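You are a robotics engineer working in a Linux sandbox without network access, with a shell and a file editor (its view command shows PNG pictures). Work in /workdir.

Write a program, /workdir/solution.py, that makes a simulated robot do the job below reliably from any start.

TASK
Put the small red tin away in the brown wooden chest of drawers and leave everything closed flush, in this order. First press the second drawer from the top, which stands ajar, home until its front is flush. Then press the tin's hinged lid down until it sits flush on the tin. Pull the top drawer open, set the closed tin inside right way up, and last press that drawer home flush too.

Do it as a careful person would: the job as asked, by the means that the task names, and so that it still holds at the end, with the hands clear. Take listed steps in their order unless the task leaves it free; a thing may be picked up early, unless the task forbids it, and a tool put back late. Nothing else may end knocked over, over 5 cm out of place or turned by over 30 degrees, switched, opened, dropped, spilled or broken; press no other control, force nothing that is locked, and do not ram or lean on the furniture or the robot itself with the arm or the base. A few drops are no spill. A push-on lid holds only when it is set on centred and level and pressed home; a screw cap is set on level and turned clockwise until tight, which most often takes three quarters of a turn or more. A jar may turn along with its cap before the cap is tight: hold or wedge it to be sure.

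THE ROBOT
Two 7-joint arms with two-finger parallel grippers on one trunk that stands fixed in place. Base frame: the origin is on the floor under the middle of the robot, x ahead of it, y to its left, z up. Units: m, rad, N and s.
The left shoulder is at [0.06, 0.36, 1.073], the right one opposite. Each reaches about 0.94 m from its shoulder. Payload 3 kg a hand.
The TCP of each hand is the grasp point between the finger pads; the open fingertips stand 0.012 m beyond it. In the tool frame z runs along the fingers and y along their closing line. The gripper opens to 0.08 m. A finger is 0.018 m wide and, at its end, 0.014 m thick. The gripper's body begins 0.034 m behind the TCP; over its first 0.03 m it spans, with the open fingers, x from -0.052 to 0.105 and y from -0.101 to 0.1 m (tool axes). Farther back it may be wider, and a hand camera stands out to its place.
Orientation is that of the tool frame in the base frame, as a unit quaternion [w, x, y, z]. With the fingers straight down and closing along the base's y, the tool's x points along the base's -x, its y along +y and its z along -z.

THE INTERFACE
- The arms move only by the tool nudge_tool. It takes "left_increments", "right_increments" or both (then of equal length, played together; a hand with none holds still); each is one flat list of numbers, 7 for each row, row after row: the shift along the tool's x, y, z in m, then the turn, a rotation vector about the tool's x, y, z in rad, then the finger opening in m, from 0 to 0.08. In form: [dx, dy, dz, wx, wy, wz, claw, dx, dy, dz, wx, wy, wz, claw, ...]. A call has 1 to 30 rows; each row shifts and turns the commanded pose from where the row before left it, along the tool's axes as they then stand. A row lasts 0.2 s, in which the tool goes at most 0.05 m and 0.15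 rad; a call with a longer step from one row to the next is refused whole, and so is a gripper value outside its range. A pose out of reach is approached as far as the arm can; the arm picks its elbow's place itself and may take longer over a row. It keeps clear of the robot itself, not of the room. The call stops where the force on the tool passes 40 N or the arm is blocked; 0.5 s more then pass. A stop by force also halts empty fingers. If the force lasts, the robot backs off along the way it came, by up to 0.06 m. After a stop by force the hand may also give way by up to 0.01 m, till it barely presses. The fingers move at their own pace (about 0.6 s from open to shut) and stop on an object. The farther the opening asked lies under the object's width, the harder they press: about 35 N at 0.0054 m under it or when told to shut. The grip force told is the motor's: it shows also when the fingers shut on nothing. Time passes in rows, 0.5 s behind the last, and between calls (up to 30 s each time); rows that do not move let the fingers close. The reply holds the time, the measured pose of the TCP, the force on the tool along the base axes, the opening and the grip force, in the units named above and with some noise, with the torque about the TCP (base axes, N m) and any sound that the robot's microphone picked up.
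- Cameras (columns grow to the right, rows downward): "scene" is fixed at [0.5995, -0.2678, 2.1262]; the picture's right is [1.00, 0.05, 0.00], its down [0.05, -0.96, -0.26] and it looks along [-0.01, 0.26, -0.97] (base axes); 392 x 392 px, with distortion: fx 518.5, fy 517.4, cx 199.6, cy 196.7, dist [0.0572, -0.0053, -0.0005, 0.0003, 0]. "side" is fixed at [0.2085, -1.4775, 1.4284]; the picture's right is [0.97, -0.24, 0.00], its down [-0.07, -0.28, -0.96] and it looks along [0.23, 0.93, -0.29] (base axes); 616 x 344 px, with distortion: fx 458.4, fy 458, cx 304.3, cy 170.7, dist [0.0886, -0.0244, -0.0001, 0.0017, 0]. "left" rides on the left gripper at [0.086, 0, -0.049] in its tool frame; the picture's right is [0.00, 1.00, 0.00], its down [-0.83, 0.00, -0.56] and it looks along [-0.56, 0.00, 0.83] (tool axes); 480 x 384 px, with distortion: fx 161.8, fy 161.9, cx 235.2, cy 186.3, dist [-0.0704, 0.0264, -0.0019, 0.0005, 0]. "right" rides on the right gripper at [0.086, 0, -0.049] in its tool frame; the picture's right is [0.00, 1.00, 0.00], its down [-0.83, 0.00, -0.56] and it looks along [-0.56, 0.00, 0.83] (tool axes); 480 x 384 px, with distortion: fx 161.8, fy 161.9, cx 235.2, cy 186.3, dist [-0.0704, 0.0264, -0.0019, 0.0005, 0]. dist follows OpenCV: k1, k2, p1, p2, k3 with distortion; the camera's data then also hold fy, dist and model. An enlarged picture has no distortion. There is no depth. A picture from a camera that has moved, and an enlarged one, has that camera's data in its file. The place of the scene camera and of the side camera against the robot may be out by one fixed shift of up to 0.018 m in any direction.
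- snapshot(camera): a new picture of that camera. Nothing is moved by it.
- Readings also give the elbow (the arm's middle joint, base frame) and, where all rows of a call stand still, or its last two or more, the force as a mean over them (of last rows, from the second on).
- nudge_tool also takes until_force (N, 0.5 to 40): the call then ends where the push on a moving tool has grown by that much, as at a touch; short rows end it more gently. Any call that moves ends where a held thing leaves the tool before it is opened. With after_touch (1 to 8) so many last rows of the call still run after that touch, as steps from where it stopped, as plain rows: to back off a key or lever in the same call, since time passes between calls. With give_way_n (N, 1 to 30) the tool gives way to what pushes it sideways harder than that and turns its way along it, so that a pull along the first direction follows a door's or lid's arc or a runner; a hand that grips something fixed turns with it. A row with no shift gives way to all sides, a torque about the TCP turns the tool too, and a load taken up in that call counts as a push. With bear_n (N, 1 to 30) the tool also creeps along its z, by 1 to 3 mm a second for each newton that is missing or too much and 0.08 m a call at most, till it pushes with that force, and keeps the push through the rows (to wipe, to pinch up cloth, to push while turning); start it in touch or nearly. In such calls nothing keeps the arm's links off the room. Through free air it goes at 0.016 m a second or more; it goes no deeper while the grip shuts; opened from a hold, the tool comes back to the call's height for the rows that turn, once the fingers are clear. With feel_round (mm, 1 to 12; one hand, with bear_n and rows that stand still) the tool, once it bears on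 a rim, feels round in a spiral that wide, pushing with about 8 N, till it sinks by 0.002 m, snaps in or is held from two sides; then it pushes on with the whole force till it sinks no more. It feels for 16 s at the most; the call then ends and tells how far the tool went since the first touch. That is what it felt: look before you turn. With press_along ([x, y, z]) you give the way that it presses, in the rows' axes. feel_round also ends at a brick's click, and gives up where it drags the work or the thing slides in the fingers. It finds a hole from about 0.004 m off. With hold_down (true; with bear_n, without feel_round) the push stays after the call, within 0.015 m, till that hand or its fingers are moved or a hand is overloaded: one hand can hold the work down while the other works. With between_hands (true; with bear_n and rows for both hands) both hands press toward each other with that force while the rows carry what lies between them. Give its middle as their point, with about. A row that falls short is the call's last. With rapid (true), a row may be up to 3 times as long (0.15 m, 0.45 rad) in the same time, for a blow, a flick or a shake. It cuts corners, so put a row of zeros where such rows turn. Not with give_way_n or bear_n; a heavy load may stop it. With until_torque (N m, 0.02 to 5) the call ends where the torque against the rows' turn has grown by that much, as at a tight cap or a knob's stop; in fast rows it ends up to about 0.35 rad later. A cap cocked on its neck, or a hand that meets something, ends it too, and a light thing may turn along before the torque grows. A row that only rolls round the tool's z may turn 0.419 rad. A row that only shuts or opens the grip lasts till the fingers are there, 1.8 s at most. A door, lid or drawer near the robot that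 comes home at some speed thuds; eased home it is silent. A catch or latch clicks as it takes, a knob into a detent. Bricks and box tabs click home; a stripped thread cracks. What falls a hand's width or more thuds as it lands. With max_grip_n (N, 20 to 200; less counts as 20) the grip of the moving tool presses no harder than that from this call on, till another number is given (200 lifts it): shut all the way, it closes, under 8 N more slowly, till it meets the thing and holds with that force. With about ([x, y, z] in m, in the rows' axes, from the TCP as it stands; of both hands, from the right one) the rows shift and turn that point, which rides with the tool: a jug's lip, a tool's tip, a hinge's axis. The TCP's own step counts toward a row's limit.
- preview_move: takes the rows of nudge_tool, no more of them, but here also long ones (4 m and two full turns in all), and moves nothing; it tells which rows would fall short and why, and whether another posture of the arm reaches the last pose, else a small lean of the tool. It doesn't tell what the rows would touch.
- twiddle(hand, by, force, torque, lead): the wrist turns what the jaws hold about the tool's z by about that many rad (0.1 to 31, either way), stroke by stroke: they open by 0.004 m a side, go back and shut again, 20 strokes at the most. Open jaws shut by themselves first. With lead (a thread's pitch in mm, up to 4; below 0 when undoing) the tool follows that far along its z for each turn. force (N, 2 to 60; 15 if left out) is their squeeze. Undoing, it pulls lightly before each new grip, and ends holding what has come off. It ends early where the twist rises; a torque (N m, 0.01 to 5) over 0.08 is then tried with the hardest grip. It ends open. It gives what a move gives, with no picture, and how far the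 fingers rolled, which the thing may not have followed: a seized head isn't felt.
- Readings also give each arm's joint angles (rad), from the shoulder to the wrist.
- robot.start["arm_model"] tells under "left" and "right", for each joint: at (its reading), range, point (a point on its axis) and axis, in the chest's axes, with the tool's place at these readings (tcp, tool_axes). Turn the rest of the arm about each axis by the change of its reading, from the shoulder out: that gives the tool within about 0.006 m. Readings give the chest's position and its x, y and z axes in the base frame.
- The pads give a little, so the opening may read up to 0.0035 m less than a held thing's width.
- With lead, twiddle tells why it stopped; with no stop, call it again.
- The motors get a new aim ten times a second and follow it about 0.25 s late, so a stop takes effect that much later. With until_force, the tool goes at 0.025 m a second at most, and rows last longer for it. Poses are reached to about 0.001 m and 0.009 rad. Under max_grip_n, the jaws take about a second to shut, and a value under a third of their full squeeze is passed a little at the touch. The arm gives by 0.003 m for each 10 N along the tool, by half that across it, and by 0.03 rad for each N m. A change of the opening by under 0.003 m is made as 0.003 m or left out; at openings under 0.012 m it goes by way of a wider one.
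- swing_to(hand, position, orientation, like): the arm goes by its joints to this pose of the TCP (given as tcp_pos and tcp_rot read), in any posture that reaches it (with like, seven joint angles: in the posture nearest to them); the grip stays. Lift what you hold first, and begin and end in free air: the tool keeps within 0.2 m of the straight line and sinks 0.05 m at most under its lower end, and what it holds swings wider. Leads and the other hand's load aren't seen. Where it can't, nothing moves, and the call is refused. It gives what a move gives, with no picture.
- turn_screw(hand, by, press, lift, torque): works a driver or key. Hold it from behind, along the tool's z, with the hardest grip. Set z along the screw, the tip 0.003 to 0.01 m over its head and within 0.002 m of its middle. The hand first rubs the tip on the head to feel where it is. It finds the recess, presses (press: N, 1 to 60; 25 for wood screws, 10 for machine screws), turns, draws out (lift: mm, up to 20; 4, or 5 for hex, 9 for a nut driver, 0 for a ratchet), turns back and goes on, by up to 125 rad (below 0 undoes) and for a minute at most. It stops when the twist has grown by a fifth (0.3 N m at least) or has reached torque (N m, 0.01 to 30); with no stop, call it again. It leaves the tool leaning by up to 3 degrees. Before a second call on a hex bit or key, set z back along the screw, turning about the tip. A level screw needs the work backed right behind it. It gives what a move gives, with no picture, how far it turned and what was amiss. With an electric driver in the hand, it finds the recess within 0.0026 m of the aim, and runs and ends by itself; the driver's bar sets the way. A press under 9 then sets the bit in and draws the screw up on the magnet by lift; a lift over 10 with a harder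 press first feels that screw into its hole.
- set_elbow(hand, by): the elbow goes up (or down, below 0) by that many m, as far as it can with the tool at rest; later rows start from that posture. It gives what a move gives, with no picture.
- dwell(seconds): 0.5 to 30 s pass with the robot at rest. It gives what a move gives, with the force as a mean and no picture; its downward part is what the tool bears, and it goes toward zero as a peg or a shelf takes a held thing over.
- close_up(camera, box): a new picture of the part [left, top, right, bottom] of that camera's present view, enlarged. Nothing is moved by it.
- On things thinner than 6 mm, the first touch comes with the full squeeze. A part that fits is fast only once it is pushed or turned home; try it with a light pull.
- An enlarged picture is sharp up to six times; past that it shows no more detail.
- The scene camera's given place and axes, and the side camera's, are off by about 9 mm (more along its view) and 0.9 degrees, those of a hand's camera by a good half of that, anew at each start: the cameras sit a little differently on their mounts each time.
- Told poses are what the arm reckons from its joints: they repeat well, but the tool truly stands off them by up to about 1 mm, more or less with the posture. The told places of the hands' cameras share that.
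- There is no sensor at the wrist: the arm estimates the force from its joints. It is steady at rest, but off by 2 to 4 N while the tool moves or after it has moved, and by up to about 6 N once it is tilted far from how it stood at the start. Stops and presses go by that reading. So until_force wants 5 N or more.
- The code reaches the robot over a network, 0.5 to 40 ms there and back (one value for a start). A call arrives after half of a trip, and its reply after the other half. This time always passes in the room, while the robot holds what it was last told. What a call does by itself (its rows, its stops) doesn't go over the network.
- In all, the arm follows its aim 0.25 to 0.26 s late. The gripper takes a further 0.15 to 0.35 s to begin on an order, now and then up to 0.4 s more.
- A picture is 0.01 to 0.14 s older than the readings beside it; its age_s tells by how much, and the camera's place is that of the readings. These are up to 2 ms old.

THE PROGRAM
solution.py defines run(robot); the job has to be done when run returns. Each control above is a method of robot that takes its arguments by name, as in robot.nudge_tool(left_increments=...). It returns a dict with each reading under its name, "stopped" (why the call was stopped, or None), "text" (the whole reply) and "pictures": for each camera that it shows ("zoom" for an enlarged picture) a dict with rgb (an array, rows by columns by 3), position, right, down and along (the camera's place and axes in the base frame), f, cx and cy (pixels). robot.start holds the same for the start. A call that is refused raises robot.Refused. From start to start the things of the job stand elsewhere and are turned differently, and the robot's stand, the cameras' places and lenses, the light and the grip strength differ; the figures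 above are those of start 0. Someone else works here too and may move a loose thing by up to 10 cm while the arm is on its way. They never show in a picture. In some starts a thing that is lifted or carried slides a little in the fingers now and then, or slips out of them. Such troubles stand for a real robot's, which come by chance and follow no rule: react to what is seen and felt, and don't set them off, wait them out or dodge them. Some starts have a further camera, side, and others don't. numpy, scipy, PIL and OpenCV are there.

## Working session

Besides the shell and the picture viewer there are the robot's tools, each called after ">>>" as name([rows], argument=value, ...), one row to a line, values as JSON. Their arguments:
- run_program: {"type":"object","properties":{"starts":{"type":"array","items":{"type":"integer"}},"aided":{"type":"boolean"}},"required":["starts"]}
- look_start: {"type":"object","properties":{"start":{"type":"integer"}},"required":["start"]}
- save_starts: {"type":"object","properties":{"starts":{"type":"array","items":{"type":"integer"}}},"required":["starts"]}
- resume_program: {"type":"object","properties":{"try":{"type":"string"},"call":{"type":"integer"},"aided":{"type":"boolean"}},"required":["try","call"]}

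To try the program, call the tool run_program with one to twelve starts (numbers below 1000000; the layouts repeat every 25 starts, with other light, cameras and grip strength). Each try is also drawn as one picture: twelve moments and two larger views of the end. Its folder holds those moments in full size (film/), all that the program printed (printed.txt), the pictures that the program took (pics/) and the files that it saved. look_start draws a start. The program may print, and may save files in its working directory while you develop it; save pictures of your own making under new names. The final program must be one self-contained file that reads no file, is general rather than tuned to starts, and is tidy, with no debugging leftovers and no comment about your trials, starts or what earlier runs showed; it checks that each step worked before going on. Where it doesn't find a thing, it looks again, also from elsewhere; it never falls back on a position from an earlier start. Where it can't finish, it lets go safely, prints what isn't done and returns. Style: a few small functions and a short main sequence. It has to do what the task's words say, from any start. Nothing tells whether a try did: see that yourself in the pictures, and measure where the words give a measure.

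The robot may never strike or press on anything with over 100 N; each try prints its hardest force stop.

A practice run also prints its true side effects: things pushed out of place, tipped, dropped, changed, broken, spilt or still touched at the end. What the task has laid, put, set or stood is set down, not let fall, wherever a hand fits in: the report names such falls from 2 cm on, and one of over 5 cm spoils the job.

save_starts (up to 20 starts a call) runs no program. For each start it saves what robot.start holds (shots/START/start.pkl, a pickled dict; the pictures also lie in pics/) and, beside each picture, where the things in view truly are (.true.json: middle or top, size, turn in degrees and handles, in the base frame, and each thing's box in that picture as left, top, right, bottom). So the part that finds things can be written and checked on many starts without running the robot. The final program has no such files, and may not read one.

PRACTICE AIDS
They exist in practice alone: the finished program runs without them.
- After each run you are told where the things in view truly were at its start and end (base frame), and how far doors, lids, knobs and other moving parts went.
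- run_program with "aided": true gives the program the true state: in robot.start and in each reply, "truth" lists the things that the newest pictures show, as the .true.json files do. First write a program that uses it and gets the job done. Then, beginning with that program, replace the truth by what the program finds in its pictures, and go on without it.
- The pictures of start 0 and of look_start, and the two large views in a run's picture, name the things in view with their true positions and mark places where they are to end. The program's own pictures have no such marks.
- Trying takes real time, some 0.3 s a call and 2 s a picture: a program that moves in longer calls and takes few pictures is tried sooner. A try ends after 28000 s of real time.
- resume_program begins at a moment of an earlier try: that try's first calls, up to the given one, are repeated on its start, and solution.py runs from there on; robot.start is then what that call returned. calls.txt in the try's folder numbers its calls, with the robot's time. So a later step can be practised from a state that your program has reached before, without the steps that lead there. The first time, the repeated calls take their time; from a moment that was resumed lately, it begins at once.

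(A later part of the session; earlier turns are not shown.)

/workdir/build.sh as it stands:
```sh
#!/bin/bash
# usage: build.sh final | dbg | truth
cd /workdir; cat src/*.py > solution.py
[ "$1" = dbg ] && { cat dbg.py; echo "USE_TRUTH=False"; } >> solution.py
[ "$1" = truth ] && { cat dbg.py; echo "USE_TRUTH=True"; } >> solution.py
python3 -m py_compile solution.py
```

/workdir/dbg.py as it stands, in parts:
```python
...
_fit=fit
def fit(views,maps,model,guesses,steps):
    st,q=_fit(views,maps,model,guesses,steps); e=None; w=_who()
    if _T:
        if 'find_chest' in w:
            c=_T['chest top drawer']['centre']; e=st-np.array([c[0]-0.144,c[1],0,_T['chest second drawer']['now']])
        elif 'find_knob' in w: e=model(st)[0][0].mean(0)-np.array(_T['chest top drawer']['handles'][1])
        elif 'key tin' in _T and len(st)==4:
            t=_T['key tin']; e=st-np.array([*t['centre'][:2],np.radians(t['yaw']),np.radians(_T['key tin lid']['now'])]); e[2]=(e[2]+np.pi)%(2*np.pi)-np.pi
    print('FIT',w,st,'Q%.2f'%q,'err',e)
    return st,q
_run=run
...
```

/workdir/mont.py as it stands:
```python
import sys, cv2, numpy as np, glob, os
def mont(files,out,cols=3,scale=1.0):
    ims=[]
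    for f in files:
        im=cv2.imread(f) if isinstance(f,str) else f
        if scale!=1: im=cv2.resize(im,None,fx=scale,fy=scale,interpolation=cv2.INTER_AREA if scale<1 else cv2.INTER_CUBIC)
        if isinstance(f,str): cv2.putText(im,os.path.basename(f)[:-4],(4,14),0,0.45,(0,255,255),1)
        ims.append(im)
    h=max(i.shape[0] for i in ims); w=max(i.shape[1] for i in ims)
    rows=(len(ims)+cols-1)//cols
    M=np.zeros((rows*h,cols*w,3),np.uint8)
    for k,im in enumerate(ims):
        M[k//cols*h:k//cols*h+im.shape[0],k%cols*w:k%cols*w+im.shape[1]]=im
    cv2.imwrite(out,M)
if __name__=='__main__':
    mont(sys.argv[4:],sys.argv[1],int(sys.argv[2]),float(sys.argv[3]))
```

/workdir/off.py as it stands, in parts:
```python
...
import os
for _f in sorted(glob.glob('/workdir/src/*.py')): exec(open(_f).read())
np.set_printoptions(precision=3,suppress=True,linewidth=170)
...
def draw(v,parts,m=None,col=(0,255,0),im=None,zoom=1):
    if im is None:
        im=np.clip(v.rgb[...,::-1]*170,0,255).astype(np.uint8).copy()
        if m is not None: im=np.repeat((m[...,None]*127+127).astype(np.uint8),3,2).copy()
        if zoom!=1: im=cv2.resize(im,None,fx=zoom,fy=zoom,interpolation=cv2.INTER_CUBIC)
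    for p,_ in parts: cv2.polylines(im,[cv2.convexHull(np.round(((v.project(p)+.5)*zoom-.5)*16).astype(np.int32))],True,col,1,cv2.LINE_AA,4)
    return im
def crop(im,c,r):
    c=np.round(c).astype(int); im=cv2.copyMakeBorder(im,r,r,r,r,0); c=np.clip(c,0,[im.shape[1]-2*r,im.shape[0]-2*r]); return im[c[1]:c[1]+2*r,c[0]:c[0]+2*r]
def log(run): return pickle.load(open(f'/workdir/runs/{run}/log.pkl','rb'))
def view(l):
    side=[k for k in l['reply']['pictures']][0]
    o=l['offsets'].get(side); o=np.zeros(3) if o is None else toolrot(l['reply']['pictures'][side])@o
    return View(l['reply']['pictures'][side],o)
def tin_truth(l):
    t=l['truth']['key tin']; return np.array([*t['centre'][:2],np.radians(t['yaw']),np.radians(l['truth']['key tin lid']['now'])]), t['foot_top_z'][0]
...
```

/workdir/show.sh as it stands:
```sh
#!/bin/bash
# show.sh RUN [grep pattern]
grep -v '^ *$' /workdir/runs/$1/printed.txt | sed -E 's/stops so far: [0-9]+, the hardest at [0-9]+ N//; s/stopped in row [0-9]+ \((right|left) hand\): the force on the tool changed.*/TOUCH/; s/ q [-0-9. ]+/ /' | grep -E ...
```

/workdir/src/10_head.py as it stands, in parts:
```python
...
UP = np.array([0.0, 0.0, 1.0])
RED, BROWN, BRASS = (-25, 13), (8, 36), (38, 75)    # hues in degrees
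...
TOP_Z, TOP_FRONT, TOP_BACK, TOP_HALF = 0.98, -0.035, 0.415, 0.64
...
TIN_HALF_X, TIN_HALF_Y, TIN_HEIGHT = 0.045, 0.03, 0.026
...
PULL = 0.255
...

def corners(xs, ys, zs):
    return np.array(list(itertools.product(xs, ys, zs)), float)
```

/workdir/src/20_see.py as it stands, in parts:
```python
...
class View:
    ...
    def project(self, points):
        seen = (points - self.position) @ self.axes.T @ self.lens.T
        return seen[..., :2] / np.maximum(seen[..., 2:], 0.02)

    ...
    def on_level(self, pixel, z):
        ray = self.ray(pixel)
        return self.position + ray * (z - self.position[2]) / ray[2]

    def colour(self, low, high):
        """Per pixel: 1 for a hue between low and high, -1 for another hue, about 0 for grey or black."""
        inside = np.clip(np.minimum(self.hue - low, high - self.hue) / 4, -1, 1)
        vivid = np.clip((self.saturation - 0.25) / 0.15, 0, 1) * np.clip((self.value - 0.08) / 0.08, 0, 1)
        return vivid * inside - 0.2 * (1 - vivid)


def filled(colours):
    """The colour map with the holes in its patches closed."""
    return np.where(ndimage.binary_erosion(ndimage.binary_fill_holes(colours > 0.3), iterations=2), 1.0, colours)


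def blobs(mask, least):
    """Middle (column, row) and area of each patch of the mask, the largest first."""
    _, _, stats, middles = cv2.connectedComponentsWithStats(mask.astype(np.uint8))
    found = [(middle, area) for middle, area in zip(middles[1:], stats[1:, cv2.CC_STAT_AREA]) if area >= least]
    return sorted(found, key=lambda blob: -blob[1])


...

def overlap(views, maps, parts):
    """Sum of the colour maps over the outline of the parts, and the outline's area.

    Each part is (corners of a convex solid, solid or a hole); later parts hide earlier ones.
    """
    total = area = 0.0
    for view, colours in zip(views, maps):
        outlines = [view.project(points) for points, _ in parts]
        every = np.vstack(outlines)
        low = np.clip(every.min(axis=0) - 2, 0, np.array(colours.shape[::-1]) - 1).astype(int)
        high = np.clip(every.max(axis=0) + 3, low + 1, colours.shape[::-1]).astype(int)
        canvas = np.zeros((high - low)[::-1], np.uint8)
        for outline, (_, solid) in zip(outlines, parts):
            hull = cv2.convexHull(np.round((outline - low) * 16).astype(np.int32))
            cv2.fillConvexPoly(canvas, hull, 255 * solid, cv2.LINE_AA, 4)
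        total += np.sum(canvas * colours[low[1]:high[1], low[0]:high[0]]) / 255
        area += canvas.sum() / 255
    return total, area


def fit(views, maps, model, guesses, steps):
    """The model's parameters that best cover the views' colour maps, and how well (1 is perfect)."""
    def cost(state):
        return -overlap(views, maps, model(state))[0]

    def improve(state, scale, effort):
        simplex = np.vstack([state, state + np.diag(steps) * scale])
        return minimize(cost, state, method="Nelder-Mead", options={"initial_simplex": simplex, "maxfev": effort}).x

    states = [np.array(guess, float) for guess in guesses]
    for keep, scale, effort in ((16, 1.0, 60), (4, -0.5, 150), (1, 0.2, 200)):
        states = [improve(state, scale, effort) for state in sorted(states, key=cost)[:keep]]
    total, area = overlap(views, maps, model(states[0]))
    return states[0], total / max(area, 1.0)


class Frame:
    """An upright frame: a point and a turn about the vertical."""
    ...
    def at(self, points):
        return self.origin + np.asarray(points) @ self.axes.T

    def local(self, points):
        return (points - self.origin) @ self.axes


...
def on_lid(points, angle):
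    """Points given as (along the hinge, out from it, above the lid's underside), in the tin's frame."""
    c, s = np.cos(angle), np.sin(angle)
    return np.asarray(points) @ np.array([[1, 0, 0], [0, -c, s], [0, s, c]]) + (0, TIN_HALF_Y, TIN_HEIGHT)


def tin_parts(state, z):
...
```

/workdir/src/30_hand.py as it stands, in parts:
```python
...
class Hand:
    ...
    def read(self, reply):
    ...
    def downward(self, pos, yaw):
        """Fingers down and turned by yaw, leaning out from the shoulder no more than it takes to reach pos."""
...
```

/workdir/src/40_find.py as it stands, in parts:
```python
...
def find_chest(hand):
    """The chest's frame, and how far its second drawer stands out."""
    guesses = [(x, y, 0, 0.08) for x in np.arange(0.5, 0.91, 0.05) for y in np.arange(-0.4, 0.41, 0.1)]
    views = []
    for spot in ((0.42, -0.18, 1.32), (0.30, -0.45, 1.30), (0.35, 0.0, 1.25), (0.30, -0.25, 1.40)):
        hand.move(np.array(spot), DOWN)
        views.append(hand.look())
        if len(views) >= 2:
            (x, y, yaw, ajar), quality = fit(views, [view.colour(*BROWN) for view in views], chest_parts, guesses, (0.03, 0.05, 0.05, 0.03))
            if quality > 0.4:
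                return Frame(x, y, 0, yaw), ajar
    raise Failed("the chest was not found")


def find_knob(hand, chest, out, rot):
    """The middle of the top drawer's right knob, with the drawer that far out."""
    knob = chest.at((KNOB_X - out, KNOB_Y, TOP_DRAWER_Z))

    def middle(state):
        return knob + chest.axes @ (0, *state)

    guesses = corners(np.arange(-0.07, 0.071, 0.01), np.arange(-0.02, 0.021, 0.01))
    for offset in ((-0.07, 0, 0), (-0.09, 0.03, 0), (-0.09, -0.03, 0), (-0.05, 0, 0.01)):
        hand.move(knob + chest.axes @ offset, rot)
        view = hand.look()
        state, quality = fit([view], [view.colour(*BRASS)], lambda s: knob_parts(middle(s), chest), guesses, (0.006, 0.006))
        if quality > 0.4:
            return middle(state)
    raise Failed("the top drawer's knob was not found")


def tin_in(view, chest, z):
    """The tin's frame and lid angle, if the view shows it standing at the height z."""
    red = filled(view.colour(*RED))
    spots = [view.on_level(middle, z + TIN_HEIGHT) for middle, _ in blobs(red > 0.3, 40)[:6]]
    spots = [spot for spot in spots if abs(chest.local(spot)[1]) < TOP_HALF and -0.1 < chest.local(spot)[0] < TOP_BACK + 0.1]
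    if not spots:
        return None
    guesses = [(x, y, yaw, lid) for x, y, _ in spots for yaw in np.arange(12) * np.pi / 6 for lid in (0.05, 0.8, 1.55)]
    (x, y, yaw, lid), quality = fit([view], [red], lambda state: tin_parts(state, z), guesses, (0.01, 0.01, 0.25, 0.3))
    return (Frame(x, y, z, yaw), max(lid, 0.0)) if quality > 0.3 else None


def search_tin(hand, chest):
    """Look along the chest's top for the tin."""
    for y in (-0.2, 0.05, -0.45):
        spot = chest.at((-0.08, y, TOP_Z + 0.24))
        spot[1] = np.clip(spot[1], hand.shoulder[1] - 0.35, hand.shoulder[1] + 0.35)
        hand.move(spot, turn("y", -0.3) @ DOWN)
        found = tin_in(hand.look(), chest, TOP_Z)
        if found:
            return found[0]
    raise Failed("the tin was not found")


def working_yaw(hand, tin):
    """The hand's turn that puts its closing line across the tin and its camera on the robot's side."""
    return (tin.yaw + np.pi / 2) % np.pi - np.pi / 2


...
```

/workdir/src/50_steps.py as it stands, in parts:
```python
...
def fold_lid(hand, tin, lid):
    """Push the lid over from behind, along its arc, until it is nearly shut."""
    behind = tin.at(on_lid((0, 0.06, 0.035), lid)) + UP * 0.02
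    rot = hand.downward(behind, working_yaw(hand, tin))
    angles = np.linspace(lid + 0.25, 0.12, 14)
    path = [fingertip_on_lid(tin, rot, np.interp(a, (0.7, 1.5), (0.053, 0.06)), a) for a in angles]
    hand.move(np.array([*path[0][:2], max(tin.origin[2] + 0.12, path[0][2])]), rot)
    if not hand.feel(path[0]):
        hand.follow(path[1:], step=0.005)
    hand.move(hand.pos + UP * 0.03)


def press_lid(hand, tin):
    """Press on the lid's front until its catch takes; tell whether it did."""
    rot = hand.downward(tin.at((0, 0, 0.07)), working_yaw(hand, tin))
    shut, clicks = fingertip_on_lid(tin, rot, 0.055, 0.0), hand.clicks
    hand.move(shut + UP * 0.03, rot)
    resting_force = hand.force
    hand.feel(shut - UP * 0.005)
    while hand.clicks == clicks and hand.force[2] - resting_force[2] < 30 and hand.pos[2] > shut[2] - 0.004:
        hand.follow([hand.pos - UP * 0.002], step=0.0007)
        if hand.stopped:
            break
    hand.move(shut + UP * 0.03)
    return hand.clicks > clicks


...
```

>>> run_program(starts=[19,8,1,2], aided=true)

```text
start 19: the program ran to its end; ended at 70 s after 47 calls; force stops 0; side effects: none; picture: runs/007_start19/film.png
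truly, at the start (base frame, m): chest second drawer middle [0.705, -0.06, 0.604], slid to 0.08 (shut 0.0, open 0.308); key tin lid middle [0.869, -0.186, 1.037], turned to 90.0 degrees (shut 0.0, open 100.0); chest top drawer middle [0.785, -0.06, 0.804], slid to 0.0 (shut 0.0, open 0.308); key tin middle [0.852, -0.213, 0.993], turned -32.0 degrees; motocross helmet middle [0.821, 0.446, 1.103], turned -128.0 degrees; letter middle [0.76, 0.08, 0.981], turned 12.0 degrees
truly, at the end (base frame, m): chest second drawer middle [0.785, -0.06, 0.604], slid to 0.0 (shut 0.0, open 0.308); key tin lid middle [0.869, -0.186, 1.037], turned to 90.0 degrees (shut 0.0, open 100.0); chest top drawer middle [0.785, -0.06, 0.804], slid to 0.0 (shut 0.0, open 0.308); key tin middle [0.852, -0.213, 0.993], turned -32.0 degrees; door key middle [0.859, -0.202, 0.984], turned -32.0 degrees; door key middle [0.845, -0.224, 0.984], turned -32.0 degrees; letter middle [0.76, 0.08, 0.981], turned 12.0 degrees
truly, parts that move: chest second drawer slides from 0 (shut) to 308 (open) mm: 80 at the start, -0 to 80 on the way, 0 at the end; key tin lid turns from 0 (shut) to 100 (open) degrees: 90 at the start, 90 to 90 on the way, 90 at the end; chest top drawer slides from 0 (shut) to 308 (open) mm: 0 at the start, 0 to 0 on the way, 0 at the end; chest third drawer slides from 0 (shut) to 308 (open) mm: 0 at the start, 0 to 0 on the way, 0 at the end

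start 8: the program ran to its end; ended at 65 s after 44 calls; force stops 0; side effects: none; picture: runs/007_start8/film.png
truly, at the start (base frame, m): chest second drawer middle [0.655, 0.24, 0.604], slid to 0.08 (shut 0.0, open 0.308); key tin lid middle [0.743, 0.04, 1.037], turned to 90.0 degrees (shut 0.0, open 100.0); chest top drawer middle [0.735, 0.24, 0.804], slid to 0.0 (shut 0.0, open 0.308); key tin middle [0.761, 0.066, 0.993], turned 145.0 degrees; letter middle [0.71, 0.38, 0.981], turned 12.0 degrees
truly, at the end (base frame, m): chest second drawer middle [0.735, 0.24, 0.604], slid to 0.0 (shut 0.0, open 0.308); key tin lid middle [0.746, 0.046, 1.037], turned to 81.0 degrees (shut 0.0, open 100.0); chest top drawer middle [0.735, 0.24, 0.804], slid to 0.0 (shut 0.0, open 0.308); key tin middle [0.762, 0.068, 0.993], turned 144.0 degrees; door key middle [0.755, 0.057, 0.984], turned 144.0 degrees; door key middle [0.77, 0.078, 0.984], turned 144.0 degrees; letter middle [0.71, 0.38, 0.981], turned 12.0 degrees
truly, parts that move: chest second drawer slides from 0 (shut) to 308 (open) mm: 80 at the start, -0 to 80 on the way, 0 at the end; key tin lid turns from 0 (shut) to 100 (open) degrees: 90 at the start, 81 to 90 on the way, 81 at the end; chest top drawer slides from 0 (shut) to 308 (open) mm: 0 at the start, 0 to 0 on the way, 0 at the end

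start 1: the program ran to its end; ended at 80 s after 51 calls; force stops 0; side effects: none; picture: runs/007_start1/film.png
truly, at the start (base frame, m): chest second drawer middle [0.705, -0.06, 0.604], slid to 0.08 (shut 0.0, open 0.308); key tin lid middle [0.759, -0.139, 1.037], turned to 90.0 degrees (shut 0.0, open 100.0); chest top drawer middle [0.785, -0.06, 0.804], slid to 0.0 (shut 0.0, open 0.308); key tin middle [0.727, -0.144, 0.993], turned -82.0 degrees; door key middle [0.714, -0.145, 0.984], turned -82.0 degrees; door key middle [0.74, -0.142, 0.984], turned -82.0 degrees; motocross helmet middle [0.821, 0.446, 1.103], turned -128.0 degrees; letter middle [0.76, 0.08, 0.981], turned 12.0 degrees
truly, at the end (base frame, m): chest second drawer middle [0.785, -0.06, 0.604], slid to 0.0 (shut 0.0, open 0.308); key tin lid middle [0.718, -0.146, 1.008], turned to -0.0 degrees (shut 0.0, open 100.0); chest top drawer middle [0.785, -0.06, 0.804], slid to 0.0 (shut 0.0, open 0.308); key tin middle [0.719, -0.145, 0.993], turned -79.0 degrees
truly, parts that move: chest second drawer slides from 0 (shut) to 308 (open) mm: 80 at the start, -0 to 80 on the way, 0 at the end; key tin lid turns from 0 (shut) to 100 (open) degrees: 90 at the start, -0 to 90 on the way, -0 at the end; chest top drawer slides from 0 (shut) to 308 (open) mm: 0 at the start, 0 to 0 on the way, 0 at the end; chest third drawer slides from 0 (shut) to 308 (open) mm: 0 at the start, 0 to 0 on the way, 0 at the end

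start 2: the program ran to its end; ended at 84 s after 54 calls; force stops 0; side effects: none; picture: runs/007_start2/film.png
truly, at the start (base frame, m): chest second drawer middle [0.755, -0.06, 0.604], slid to 0.08 (shut 0.0, open 0.308); key tin lid middle [0.838, -0.161, 1.037], turned to 90.0 degrees (shut 0.0, open 100.0); chest top drawer middle [0.835, -0.06, 0.804], slid to 0.0 (shut 0.0, open 0.308); key tin middle [0.828, -0.13, 0.993], turned -162.0 degrees; motocross helmet middle [0.871, 0.446, 1.103], turned -128.0 degrees; letter middle [0.81, 0.08, 0.981], turned 12.0 degrees
truly, at the end (base frame, m): chest second drawer middle [0.835, -0.06, 0.604], slid to 0.0 (shut 0.0, open 0.308); key tin lid middle [0.83, -0.122, 1.008], turned to -0.0 degrees (shut 0.0, open 100.0); chest top drawer middle [0.835, -0.06, 0.804], slid to 0.0 (shut 0.0, open 0.308); key tin middle [0.831, -0.123, 0.993], turned -164.0 degrees
truly, parts that move: chest second drawer slides from 0 (shut) to 308 (open) mm: 80 at the start, -0 to 80 on the way, 0 at the end; key tin lid turns from 0 (shut) to 100 (open) degrees: 90 at the start, -0 to 90 on the way, -0 at the end; chest top drawer slides from 0 (shut) to 308 (open) mm: 0 at the start, 0 to 0 on the way, 0 at the end; chest third drawer slides from 0 (shut) to 308 (open) mm: 0 at the start, 0 to 0 on the way, 0 at the end
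```

```bash
cd /workdir && for s in 19 8 1 2; do echo == $s; ./show.sh 007_start$s 'FIT|Failed|Error' 170; ./show.sh 007_start$s '^#' 170 | tail -5; done
```

```text
== 19
FIT find_chest [ 0.634 -0.08   0.011  0.077] Q0.70 err [-0.007 -0.02   0.011 -0.003]
FIT search_tin/tin_in [ 0.855 -0.211  5.734  1.536] Q0.86 err [ 0.003  0.002  0.009 -0.035]
FIT close_tin/hover/tin_in [ 0.856 -0.195  0.241  0.646] Q0.77 err [ 0.004  0.018  0.799 -0.925]
FIT close_tin/hover/tin_in [ 0.853 -0.212  5.729  1.551] Q0.93 err [ 0.001  0.001  0.005 -0.019]
FIT close_tin/hover/tin_in [ 0.857 -0.195  0.21   0.632] Q0.77 err [ 0.005  0.018  0.769 -0.939]
FIT close_tin/hover/tin_in [ 0.853 -0.212  5.731  1.55 ] Q0.94 err [ 0.001  0.001  0.007 -0.021]
FIT close_tin/hover/tin_in [ 0.856 -0.195  0.249  0.65 ] Q0.77 err [ 0.004  0.018  0.807 -0.921]
FIT close_tin/hover/tin_in [ 0.853 -0.212  5.733  1.547] Q0.93 err [ 0.001  0.001  0.008 -0.024]
    raise Failed("the tin was not seen clearly")
<run_path>.Failed: the tin was not seen clearly
#38 t57.2 close_tin/hover/move r p [ 0.857 -0.196  1.11 ] F [1.3, -2.9, 0.3] o 0.0 
#40 t60.5 close_tin/hover/move r p [ 0.853 -0.211  1.11 ] F [0.5, 1.4, 0.8] o 0.0 
#42 t63.6 close_tin/hover/move r p [ 0.857 -0.195  1.109] F [0.5, 0.0, 0.5] o 0.0 
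#44 t66.6 close_tin/hover/move r p [ 0.853 -0.213  1.111] F [1.9, 0.1, 0.1] o 0.0 
#46 t69.8 close_tin/hover/move r p [ 0.856 -0.195  1.11 ] F [0.6, -0.2, 0.5] o 0.0 
== 8
FIT find_chest [0.58  0.205 0.004 0.071] Q0.70 err [-0.011 -0.035  0.004 -0.009]
FIT search_tin/tin_in [0.758 0.064 2.529 1.565] Q0.92 err [-0.003 -0.002 -0.002 -0.006]
FIT close_tin/hover/tin_in [0.758 0.063 2.427 1.447] Q0.94 err [-0.003 -0.003 -0.104 -0.124]
    raise Failed(f"the {self.side} arm does not reach {np.round(pos, 3)}")
<run_path>.Failed: the right arm does not reach [0.736 0.038 1.104]
#40 t60.5 close_tin/fold_lid/feel r p [0.722 0.023 1.076] F [-2.3, -1.9, 1.2] o 0.0 
#41 t62.5 close_tin/fold_lid r p [0.736 0.038 1.074] F [-1.1, -0.7, -0.5] o 0.0 right hand out of reach, approached as far as the arm can: row 7 (row 7: the arm is stretc
#42 t63.3 close_tin/fold_lid/move r p [0.735 0.037 1.079] F [0.5, 0.1, 0.2] o 0.0 right hand out of reach, approached as far as the arm can: row 1 (row 1: the arm is stre
#43 t64.2 close_tin/fold_lid/move r p [0.734 0.038 1.083] F [0.3, 1.1, -1.5] o 0.0 right hand out of reach, approached as far as the arm can: row 1 (row 1: the arm is str
#44 t65.0 close_tin/fold_lid/move r p [0.733 0.038 1.086] F [-0.4, 0.1, -0.7] o 0.0 right hand out of reach, approached as far as the arm can: row 1 (row 1: the arm is st
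== 1
FIT find_chest [ 0.645 -0.086  0.009  0.081] Q0.69 err [ 0.004 -0.026  0.009  0.001]
FIT search_tin/tin_in [ 0.734 -0.143  4.846  1.514] Q0.90 err [ 0.007  0.001 -0.006 -0.057]
FIT close_tin/hover/tin_in [ 0.737 -0.144  5.055  1.332] Q0.88 err [ 0.01   0.     0.203 -0.239]
FIT close_tin/hover/tin_in [ 0.719 -0.148  4.895  0.068] Q0.94 err [ 0.001 -0.002 -0.01  -0.058]
TypeError: corners() missing 1 required positional argument: 'zs'
#47 t72.2 close_tin/press_lid/move r p [ 0.709 -0.151  1.045] F [1.4, 1.8, -0.9] o 0.0 
#48 t73.0 close_tin/press_lid/move r p [ 0.709 -0.149  1.051] F [0.9, 1.3, -0.5] o 0.0 
#49 t74.5 pull_drawer/grip r p [ 0.709 -0.15   1.051] F [1.1, 1.2, -0.3] o 0.0795 
#50 t75.7 pull_drawer/swing/move r p [ 0.706 -0.151  1.171] F [0.7, 2.0, 0.1] o 0.0795 
#51 t79.8 pull_drawer/swing r p [ 0.525 -0.518  1.17 ] F [-0.4, 6.6, 1.9] o 0.0795 
== 2
FIT find_chest [ 0.679 -0.08   0.008  0.075] Q0.68 err [-0.012 -0.02   0.008 -0.005]
FIT search_tin/tin_in [ 0.828 -0.13   3.409  1.553] Q0.91 err [ 0.    -0.    -0.046 -0.018]
FIT close_tin/hover/tin_in [ 0.83  -0.142  3.063  1.252] Q0.89 err [ 0.002 -0.012 -0.392 -0.319]
FIT close_tin/hover/tin_in [ 0.831 -0.122  3.421  0.105] Q0.98 err [-0.     0.001  0.    -0.005]
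FIT close_tin/hover/tin_in [ 0.831 -0.122  3.423  0.117] Q0.98 err [-0.     0.001  0.002  0.007]
TypeError: corners() missing 1 required positional argument: 'zs'
#50 t77.3 close_tin/press_lid/move r p [ 0.826 -0.113  1.049] F [3.0, 2.3, -0.8] o 0.0 
#51 t78.0 close_tin/press_lid/move r p [ 0.826 -0.111  1.053] F [2.4, 1.7, -0.2] o 0.0 
#52 t79.6 pull_drawer/grip r p [ 0.826 -0.111  1.052] F [2.4, 1.7, -0.2] o 0.0801 
#53 t81.1 pull_drawer/swing/move r p [ 0.706 -0.15   1.17 ] F [1.1, 0.7, -0.2] o 0.0801 
#54 t84.1 pull_drawer/swing r p [ 0.576 -0.511  1.17 ] F [2.3, -0.7, -2.3] o 0.0801 
```

```bash
cd /workdir && python3 - <<'E'
from off import *
ims=[]
for r in ('007_start19','007_start8','007_start1','007_start2'):
    l=[l for l in log(r) if l['who'].split('/')[-2]=='hover'][0]
    v=view(l); st,z=tin_truth(l); c=v.project(np.array([*st[:2],z+0.04])); m=filled(v.colour(*RED))
    ch=Frame(0.64,-0.06,0,0); f,lid=tin_in(v,ch,z); s=np.array([*f.origin[:2],f.yaw,lid])
    s2,_=fit([v],[m],lambda x:tin_parts(x,z),[st],(.002,.002,.03,.03))
    print(r,s-st,overlap([v],[m],tin_parts(s,z)),overlap([v],[m],tin_parts(s2,z)),s2-st,(m>0.3).sum())
    ims.append(crop(draw(v,tin_parts(s,z),zoom=2),c*2,170)); ims.append(crop(draw(v,tin_parts(st,z),m,zoom=2),c*2,170))
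mont(ims,'v/m.png',4,1)
E
```

```text
007_start19 [ 0.004  0.018  0.795 -0.918] (np.float32(5719.322), np.float64(7446.101960784314)) (np.float32(7520.0835), np.float64(8013.709803921569)) [ 0.002 -0.    -0.001 -0.004] 7758
007_start8 [-0.003 -0.003 -0.109 -0.12 ] (np.float32(5156.5864), np.float64(5500.949019607843)) (np.float32(5736.1685), np.float64(6030.474509803921)) [-0.     0.001 -0.003  0.015] 5975
007_start1 [ 0.01   0.     6.493 -0.239] (np.float32(4830.347), np.float64(5487.756862745098)) (np.float32(5785.0703), np.float64(6455.886274509804)) [ 0.002 -0.002  0.005 -0.001] 6456
007_start2 [ 0.002 -0.012  5.892 -0.316] (np.float32(6841.7983), np.float64(7691.501960784314)) (np.float32(8846.743), np.float64(9337.666666666666)) [ 0.     0.    -0.013  0.011] 9583
```

View /workdir/v/m.png

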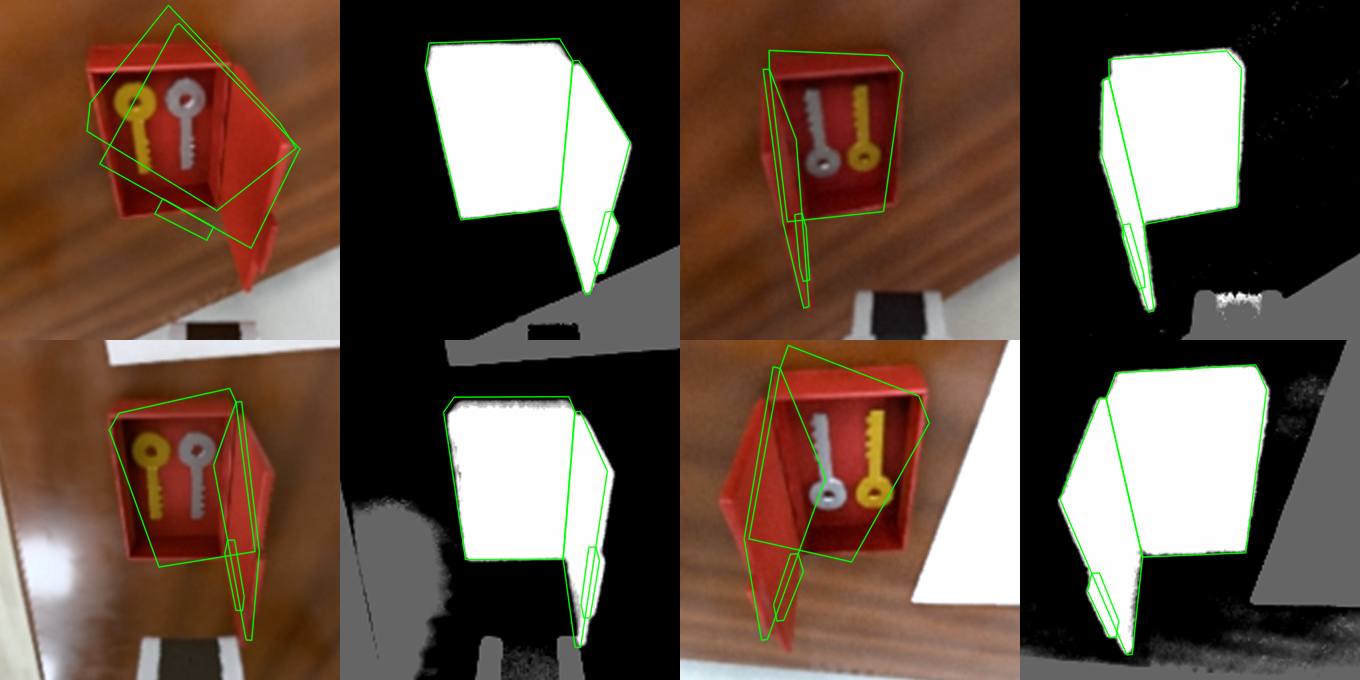

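```bash
cd /workdir && python3 - <<'E'
def sub(f,a,b):
    s=open(f).read(); assert s.count(a)==1,(f,a,s.count(a)); open(f,'w').write(s.replace(a,b))
sub('src/10_head.py','''def corners(xs, ys, zs):
    return np.array(list(itertools.product(xs, ys, zs)), float)''','''def grid(*values):
    return np.array(list(itertools.product(*values)), float)''')
import glob,re
for f in glob.glob('src/*.py'):
    s=open(f).read(); open(f,'w').write(s.replace('corners(','grid('))
s=open('src/40_find.py').read()
a=s.index('def tin_in'); b=s.index('def search_tin')
s=s[:a]+'''def tin_in(view, chest, z):
    """The tin's frame and lid angle, if the view shows it standing at the height z."""
    red = filled(view.colour(*RED))
    for pixel, area in blobs(red > 0.3, 40)[:4]:
        x, y, _ = chest.local(view.on_level(pixel, z + TIN_HEIGHT))
        if abs(y) > TOP_HALF or not -PULL - 0.05 < x < TOP_BACK + 0.1:
            continue
        guesses = []
        for yaw, lid in grid(np.arange(24) * np.pi / 12, (0.05, 0.5, 1.0, 1.3, 1.6)):
            middle = np.vstack([points for points, _ in tin_parts((0, 0, yaw, lid), z)[:2]]).mean(axis=0)
            guesses.append((*(view.on_level(pixel, middle[2]) - middle)[:2], yaw, lid))
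        state, covered, outline = fit([view], [red], lambda s: tin_parts(s, z), guesses, (0.006, 0.006, 0.15, 0.15))
        if covered > 0.6 * max(area, outline):
            return Frame(state[0], state[1], z, state[2]), max(state[3], 0.0)
    return None


'''+s[b:]
s=s.replace('''(x, y, yaw, ajar), quality = fit(''','''(x, y, yaw, ajar), covered, outline = fit(''').replace('''        state, quality = fit(''','''        state, covered, outline = fit(''').replace("if quality > 0.4:","if covered > 0.4 * outline:")
open('src/40_find.py','w').write(s)
sub('src/20_see.py','''    total, area = overlap(views, maps, model(states[0]))
    return states[0], total / max(area, 1.0)
''','''    return states[0], *overlap(views, maps, model(states[0]))
''')
sub('src/20_see.py','''that best cover the views' colour maps, and how well (1 is perfect)."""''','''that best cover the views' colour maps, with that overlap and the outline's area."""''')
sub('src/20_see.py',"((16, 1.0, 60), (4, -0.5, 150), (1, 0.2, 200))","((24, 1.0, 60), (6, -1.0, 120), (2, 0.5, 150), (1, -0.2, 150))")
sub('dbg.py',"st,q=_fit(views,maps,model,guesses,steps); e=None","st,c,o=_fit(views,maps,model,guesses,steps); q=c/max(o,1); e=None")
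sub('dbg.py',"return st,q","return st,c,o")
sub('dbg.py',"c=_T['chest top drawer']['centre']; e=st-np.array([c[0]-0.144,c[1],","k=_T['chest top drawer']['centre']; e=st-np.array([k[0]-0.144,k[1],")
E
cat > t_tin.py <<'E'
from off import *
runs=sys.argv[1:]
E=[]
for r in sorted(sum([glob.glob('runs/'+p+'*/log.pkl') for p in runs],[])):
    r=r.split('/')[1]
    for l in log(r):
        if l['who'].split('/')[-2] in('hover','search_tin','look_inside') and 'key tin' in l['truth']:
            v=view(l); st,z=tin_truth(l); d=l['truth']['chest top drawer']; ch=Frame(d['centre'][0]-0.144+d['now'],d['centre'][1],0,0)
            t=time.time(); got=tin_in(v,ch,z); t=time.time()-t
            if not got: print(r,l['n'],l['who'],'NONE'); continue
            f,lid=got; e=np.array([*f.origin[:2],f.yaw,lid])-st; e[2]=(e[2]+np.pi)%(2*np.pi)-np.pi; E.append(e)
            if np.hypot(*e[:2])>0.004 or abs(e[2])>0.04 or abs(e[3])>0.12: print(r,l['n'],l['who'],'lid %.2f'%st[3],e,'%.1fs'%t)
E=np.array(E); print(len(E),E.mean(0),E.std(0),t)
E
python3 t_tin.py 006 007
```

```text
006_start19 31 search_tin/look lid 1.57 [ 0.003  0.018  1.176 -0.446] 1.3s
007_start1 32 search_tin/look lid 1.57 [ 0.007  0.001 -0.008 -0.058] 1.4s
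007_start19 37 close_tin/hover/look lid 1.57 [ 0.004  0.018  0.804 -0.921] 1.1s
007_start2 34 search_tin/look lid 1.57 [-0.    -0.001  3.096 -1.571] 1.4s
007_start2 37 close_tin/hover/look lid 1.57 [ 0.002 -0.012 -0.398 -0.316] 1.8s
23 [ 0.001  0.001  0.204 -0.155] [0.002 0.006 0.686 0.365] 1.5913300514221191
```

```bash
cd /workdir && python3 - <<'E'
from off import *
for r,n in (('007_start19',37),('007_start2',37),('007_start2',34)):
    l=[l for l in log(r) if l['n']==n][0]; v=view(l); st,z=tin_truth(l); red=filled(v.colour(*RED)); pixel,area=blobs(red>0.3,40)[0]
    G=[]
    for yaw, lid in grid(np.arange(24) * np.pi / 12, (0.05, 0.5, 1.0, 1.3, 1.6)):
        middle = np.vstack([points for points, _ in tin_parts((0, 0, yaw, lid), z)[:2]]).mean(axis=0)
        g=np.array((*(v.on_level(pixel, middle[2]) - middle)[:2], yaw, lid)); G.append((overlap([v],[red],tin_parts(g,z))[0],g))
    G.sort(key=lambda a:-a[0]); print(r,area,overlap([v],[red],tin_parts(st,z)))
    for k,(c,g) in enumerate(G):
        e=g-st; e[2]=(e[2]+np.pi)%(2*np.pi)-np.pi
        if k<3 or (abs(e[2])<0.2 and abs(e[3])<0.1): print(k,int(c),e)
E
```

```text
007_start19 7756 (np.float32(7418.1313), np.float64(8173.643137254902))
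0 5614 [ 0.001  0.013  1.344 -1.071]
1 5420 [ 0.001  0.012  1.082 -1.071]
2 5323 [ 0.     0.009  1.082 -0.571]
24 4831 [-0.013  0.002  0.035  0.029]
007_start2 9069 (np.float32(8787.141), np.float64(9345.023529411765))
0 6372 [-0.004 -0.013 -1.361 -1.071]
1 6316 [-0.004 -0.013 -1.1   -1.071]
2 6177 [-0.006 -0.009 -0.838 -0.571]
27 5470 [-0.015  0.    -0.052  0.029]
007_start2 1029 (np.float32(942.85175), np.float64(1015.9882352941177))
0 821 [-0.005 -0.004  3.089 -1.521]
1 813 [-0.005 -0.004 -0.052 -1.521]
2 717 [-0.005 -0.004  2.827 -1.521]
94 315 [-0.027  0.003 -0.052  0.029]
```

```bash
cd /workdir && python3 - <<'E'
def sub(f,a,b):
    s=open(f).read(); assert s.count(a)==1,(f,a,s.count(a)); open(f,'w').write(s.replace(a,b))
s=open('src/20_see.py').read()
a=s.index('def overlap'); b=s.index('def fit')
s=s[:a]+'''def silhouette(view, parts):
    """The parts as the view would show them: a patch of weights from 0 to 1, and its top left pixel.

    Each part is (corners of a convex solid, solid or a hole); later parts hide earlier ones.
    """
    outlines, size = [view.project(points) for points, _ in parts], np.array(view.hue.shape[::-1])
    low = np.clip(np.vstack(outlines).min(axis=0) - 2, 0, size - 1).astype(int)
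    high = np.clip(np.vstack(outlines).max(axis=0) + 3, low + 1, size).astype(int)
    patch = np.zeros((high - low)[::-1], np.uint8)
    for outline, (_, solid) in zip(outlines, parts):
        hull = cv2.convexHull(np.round((outline - low) * 16).astype(np.int32))
        cv2.fillConvexPoly(patch, hull, 255 * solid, cv2.LINE_AA, 4)
    return patch / np.float32(255), low


def overlap(views, maps, parts):
    """Sum of the colour maps over the silhouette of the parts, and the silhouette's area."""
    total = area = 0.0
    for view, colours in zip(views, maps):
        patch, (left, top) = silhouette(view, parts)
        total += np.sum(patch * colours[top:top + patch.shape[0], left:left + patch.shape[1]])
        area += patch.sum()
    return total, area


'''+s[b:]
open('src/20_see.py','w').write(s)
s=open('src/40_find.py').read()
a=s.index('def tin_in'); b=s.index('def search_tin')
s=s[:a]+'''def tin_guess(view, pixel, z, yaw, lid):
    """The state of a tin with that turn and lid angle whose silhouette is centred on the pixel."""
    state = np.array([*view.on_level(pixel, z + TIN_HEIGHT)[:2], yaw, lid])
    for _ in range(2):
        patch, low = silhouette(view, tin_parts(state, z))
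        if patch.any():
            middle = low + ndimage.center_of_mass(patch)[::-1]
            state[:2] += (view.on_level(pixel, z + TIN_HEIGHT) - view.on_level(middle, z + TIN_HEIGHT))[:2]
    return state


def tin_in(view, chest, z):
    """The tin's frame and lid angle, if the view shows it standing at the height z."""
    red = filled(view.colour(*RED))
    for pixel, area in blobs(red > 0.3, 40)[:4]:
        x, y, _ = chest.local(view.on_level(pixel, z + TIN_HEIGHT))
        if abs(y) > TOP_HALF or not -PULL - 0.05 < x < TOP_BACK + 0.1:
            continue
        poses = grid(np.arange(24) * np.pi / 12, (0.05, 0.5, 1.0, 1.3, 1.6))
        guesses = [tin_guess(view, pixel, z, yaw, lid) for yaw, lid in poses]
        state, covered, outline = fit([view], [red], lambda s: tin_parts(s, z), guesses, (0.006, 0.006, 0.15, 0.15))
        if covered > 0.6 * max(area, outline):
            return Frame(state[0], state[1], z, state[2]), max(state[3], 0.0)
    return None


'''+s[b:]
open('src/40_find.py','w').write(s)
E
python3 t_tin.py 006 007; ./show.sh 007_start8 '^#' 400 | sed -n '36,39p' | cut -c1-200;  grep -E '^#(39|40|41) ' runs/007_start8/printed.txt | cut -c1-140
```

```text
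006_start19 31 search_tin/look lid 1.57 [ 0.003  0.017  1.174 -0.44 ] 1.4s
007_start1 32 search_tin/look lid 1.57 [ 0.007  0.001 -0.008 -0.052] 0.9s
007_start2 34 search_tin/look lid 1.57 [ 0.    -0.    -0.046 -0.021] 1.0s
23 [ 0.001  0.001  0.049 -0.033] [0.002 0.004 0.24  0.089] 1.092512607574463
#41 t62.5 close_tin/fold_lid r p [0.736 0.038 1.074] F [-1.1, -0.7, -0.5] o 0.0 right hand out of reach, approached as far as the arm can: row 7 (row 7: the arm is stretched; short by 0.003  TIN ((0.7
#42 t63.3 close_tin/fold_lid/move r p [0.735 0.037 1.079] F [0.5, 0.1, 0.2] o 0.0 right hand out of reach, approached as far as the arm can: row 1 (row 1: the arm is stretched; short by 0.025  
#43 t64.2 close_tin/fold_lid/move r p [0.734 0.038 1.083] F [0.3, 1.1, -1.5] o 0.0 right hand out of reach, approached as far as the arm can: row 1 (row 1: the arm is stretched; short by 0.021  
#44 t65.0 close_tin/fold_lid/move r p [0.733 0.038 1.086] F [-0.4, 0.1, -0.7] o 0.0 right hand out of reach, approached as far as the arm can: row 1 (row 1: the arm is stretched; short by 0.019  
#39 t58.8 close_tin/fold_lid/move r p [0.721 0.022 1.101] F [0.0, -1.6, 0.9] o 0.0 q 0.3 0.8 0.4 0.8 -0.3 1.5 1.3 
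#40 t60.5 close_tin/fold_lid/feel r p [0.722 0.023 1.076] F [-2.3, -1.9, 1.2] o 0.0 q 0.3 0.8 0.4 0.9 -0.3 1.4 1.3 
#41 t62.5 close_tin/fold_lid r p [0.736 0.038 1.074] F [-1.1, -0.7, -0.5] o 0.0 q 0.4 1.0 0.3 0.5 -0.3 1.6 1.3 right hand out of reach, appr
```

```bash
cd /workdir && python3 - <<'E'
def sub(f,a,b):
    s=open(f).read(); assert s.count(a)==1,(f,a,s.count(a)); open(f,'w').write(s.replace(a,b))
sub('src/50_steps.py','''    behind = tin.at(on_lid((0, 0.06, 0.035), lid)) + UP * 0.02
    rot = hand.downward(behind, working_yaw(hand, tin))
''','''    farthest = max(tin.at(grid((0,), (-0.01, 0.06), (0.11,))), key=hand.distance)
    rot = hand.downward(farthest, working_yaw(hand, tin))
''')
sub('src/50_steps.py','''    rot = hand.downward(tin.at((0, 0, 0.07)), working_yaw(hand, tin))
''','''    rot = hand.downward(tin.at((0, -0.025, 0.08)), working_yaw(hand, tin))
''')
E
./build.sh dbg
```

```text
(no output)
```

>>> run_program(starts=[19,8,1,2], aided=true)

```text
start 19: the program ran to its end; ended at 90 s after 55 calls; force stops 0; side effects: none; picture: runs/008_start19/film.png
truly, at the start (base frame, m): chest second drawer middle [0.705, -0.06, 0.604], slid to 0.08 (shut 0.0, open 0.308); key tin lid middle [0.869, -0.186, 1.037], turned to 90.0 degrees (shut 0.0, open 100.0); chest top drawer middle [0.785, -0.06, 0.804], slid to 0.0 (shut 0.0, open 0.308); key tin middle [0.852, -0.213, 0.993], turned -32.0 degrees; motocross helmet middle [0.821, 0.446, 1.103], turned -128.0 degrees; letter middle [0.76, 0.08, 0.981], turned 12.0 degrees
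truly, at the end (base frame, m): chest second drawer middle [0.785, -0.06, 0.604], slid to 0.0 (shut 0.0, open 0.308); key tin lid middle [0.848, -0.221, 1.008], turned to -0.0 degrees (shut 0.0, open 100.0); chest top drawer middle [0.785, -0.06, 0.804], slid to 0.0 (shut 0.0, open 0.308); key tin middle [0.848, -0.22, 0.993], turned -31.0 degrees; payment card middle [0.56, -0.9, 0.901], turned -70.0 degrees
truly, parts that move: chest second drawer slides from 0 (shut) to 308 (open) mm: 80 at the start, -0 to 80 on the way, 0 at the end; key tin lid turns from 0 (shut) to 100 (open) degrees: 90 at the start, -0 to 90 on the way, -0 at the end; chest top drawer slides from 0 (shut) to 308 (open) mm: 0 at the start, 0 to 0 on the way, 0 at the end; chest third drawer slides from 0 (shut) to 308 (open) mm: 0 at the start, 0 to 0 on the way, 0 at the end

start 8: the program ran to its end; ended at 99 s after 59 calls; force stops 1, the hardest at 40 N; side effects: none; picture: runs/008_start8/film.png
truly, at the start (base frame, m): chest second drawer middle [0.655, 0.24, 0.604], slid to 0.08 (shut 0.0, open 0.308); key tin lid middle [0.743, 0.04, 1.037], turned to 90.0 degrees (shut 0.0, open 100.0); chest top drawer middle [0.735, 0.24, 0.804], slid to 0.0 (shut 0.0, open 0.308); key tin middle [0.761, 0.066, 0.993], turned 145.0 degrees; letter middle [0.71, 0.38, 0.981], turned 12.0 degrees
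truly, at the end (base frame, m): chest second drawer middle [0.735, 0.24, 0.604], slid to 0.0 (shut 0.0, open 0.308); key tin lid middle [0.765, 0.074, 1.008], turned to -0.0 degrees (shut 0.0, open 100.0); chest top drawer middle [0.735, 0.24, 0.804], slid to 0.0 (shut 0.0, open 0.308); key tin middle [0.764, 0.073, 0.993], turned 142.0 degrees; payment card middle [0.51, -0.6, 0.901], turned -70.0 degrees; index card middle [0.57, -0.78, 0.901], turned -90.0 degrees; card terminal cancel button middle [0.807, -0.596, 1.024], slid to -0.0 (shut 0.0, open 0.003); cash drawer tray middle [0.819, -0.68, 0.928], slid to 0.0003 (shut 0.0, open 0.17); card terminal middle [0.89, -0.62, 1.023], turned -90.0 degrees
truly, parts that move: chest second drawer slides from 0 (shut) to 308 (open) mm: 80 at the start, -0 to 80 on the way, 0 at the end; key tin lid turns from 0 (shut) to 100 (open) degrees: 90 at the start, -0 to 90 on the way, -0 at the end; chest top drawer slides from 0 (shut) to 308 (open) mm: 0 at the start, 0 to 0 on the way, 0 at the end; card terminal cancel button slides from 0 (shut) to 3 (open) mm: -0 at the start, -0 to -0 on the way, -0 at the end; cash drawer tray slides from 0 (shut) to 170 (open) mm: 0.3 at the start, 0.3 to 0.3 on the way, 0.3 at the end

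start 1: the program ran to its end; ended at 178 s after 110 calls; force stops 1, the hardest at 40 N; side effects: none; picture: runs/008_start1/film.png
truly, at the start (base frame, m): chest second drawer middle [0.705, -0.06, 0.604], slid to 0.08 (shut 0.0, open 0.308); key tin lid middle [0.759, -0.139, 1.037], turned to 90.0 degrees (shut 0.0, open 100.0); chest top drawer middle [0.785, -0.06, 0.804], slid to 0.0 (shut 0.0, open 0.308); key tin middle [0.727, -0.144, 0.993], turned -82.0 degrees; door key middle [0.714, -0.145, 0.984], turned -82.0 degrees; door key middle [0.74, -0.142, 0.984], turned -82.0 degrees; motocross helmet middle [0.821, 0.446, 1.103], turned -128.0 degrees; letter middle [0.76, 0.08, 0.981], turned 12.0 degrees
truly, at the end (base frame, m): chest second drawer middle [0.785, -0.06, 0.604], slid to 0.0 (shut 0.0, open 0.308); key tin lid middle [0.785, -0.088, 0.782], turned to -0.0 degrees (shut 0.0, open 100.0); chest top drawer middle [0.785, -0.06, 0.804], slid to 0.0 (shut 0.0, open 0.308); key tin middle [0.785, -0.087, 0.767], turned 0.0 degrees
truly, parts that move: chest second drawer slides from 0 (shut) to 308 (open) mm: 80 at the start, -0 to 80 on the way, 0 at the end; key tin lid turns from 0 (shut) to 100 (open) degrees: 90 at the start, -0 to 90 on the way, -0 at the end; chest top drawer slides from 0 (shut) to 308 (open) mm: 0 at the start, 0 to 254.2 on the way, 0 at the end; chest third drawer slides from 0 (shut) to 308 (open) mm: 0 at the start, 0 to 0 on the way, 0 at the end

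start 2: the program ran to its end; ended at 93 s after 58 calls; force stops 0; side effects: none; picture: runs/008_start2/film.png
truly, at the start (base frame, m): chest second drawer middle [0.755, -0.06, 0.604], slid to 0.08 (shut 0.0, open 0.308); key tin lid middle [0.838, -0.161, 1.037], turned to 90.0 degrees (shut 0.0, open 100.0); chest top drawer middle [0.835, -0.06, 0.804], slid to 0.0 (shut 0.0, open 0.308); key tin middle [0.828, -0.13, 0.993], turned -162.0 degrees; motocross helmet middle [0.871, 0.446, 1.103], turned -128.0 degrees; letter middle [0.81, 0.08, 0.981], turned 12.0 degrees
truly, at the end (base frame, m): chest second drawer middle [0.835, -0.06, 0.604], slid to 0.0 (shut 0.0, open 0.308); key tin lid middle [0.828, -0.121, 1.008], turned to -0.0 degrees (shut 0.0, open 100.0); chest top drawer middle [0.835, -0.06, 0.804], slid to 0.0 (shut 0.0, open 0.308); key tin middle [0.828, -0.122, 0.993], turned -164.0 degrees; payment card middle [0.61, -0.9, 0.901], turned -70.0 degrees
truly, parts that move: chest second drawer slides from 0 (shut) to 308 (open) mm: 80 at the start, -0 to 80 on the way, 0 at the end; key tin lid turns from 0 (shut) to 100 (open) degrees: 90 at the start, -0 to 90 on the way, -0 at the end; chest top drawer slides from 0 (shut) to 308 (open) mm: 0 at the start, 0 to 0 on the way, 0 at the end; chest third drawer slides from 0 (shut) to 308 (open) mm: 0 at the start, 0 to 0 on the way, 0 at the end
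```

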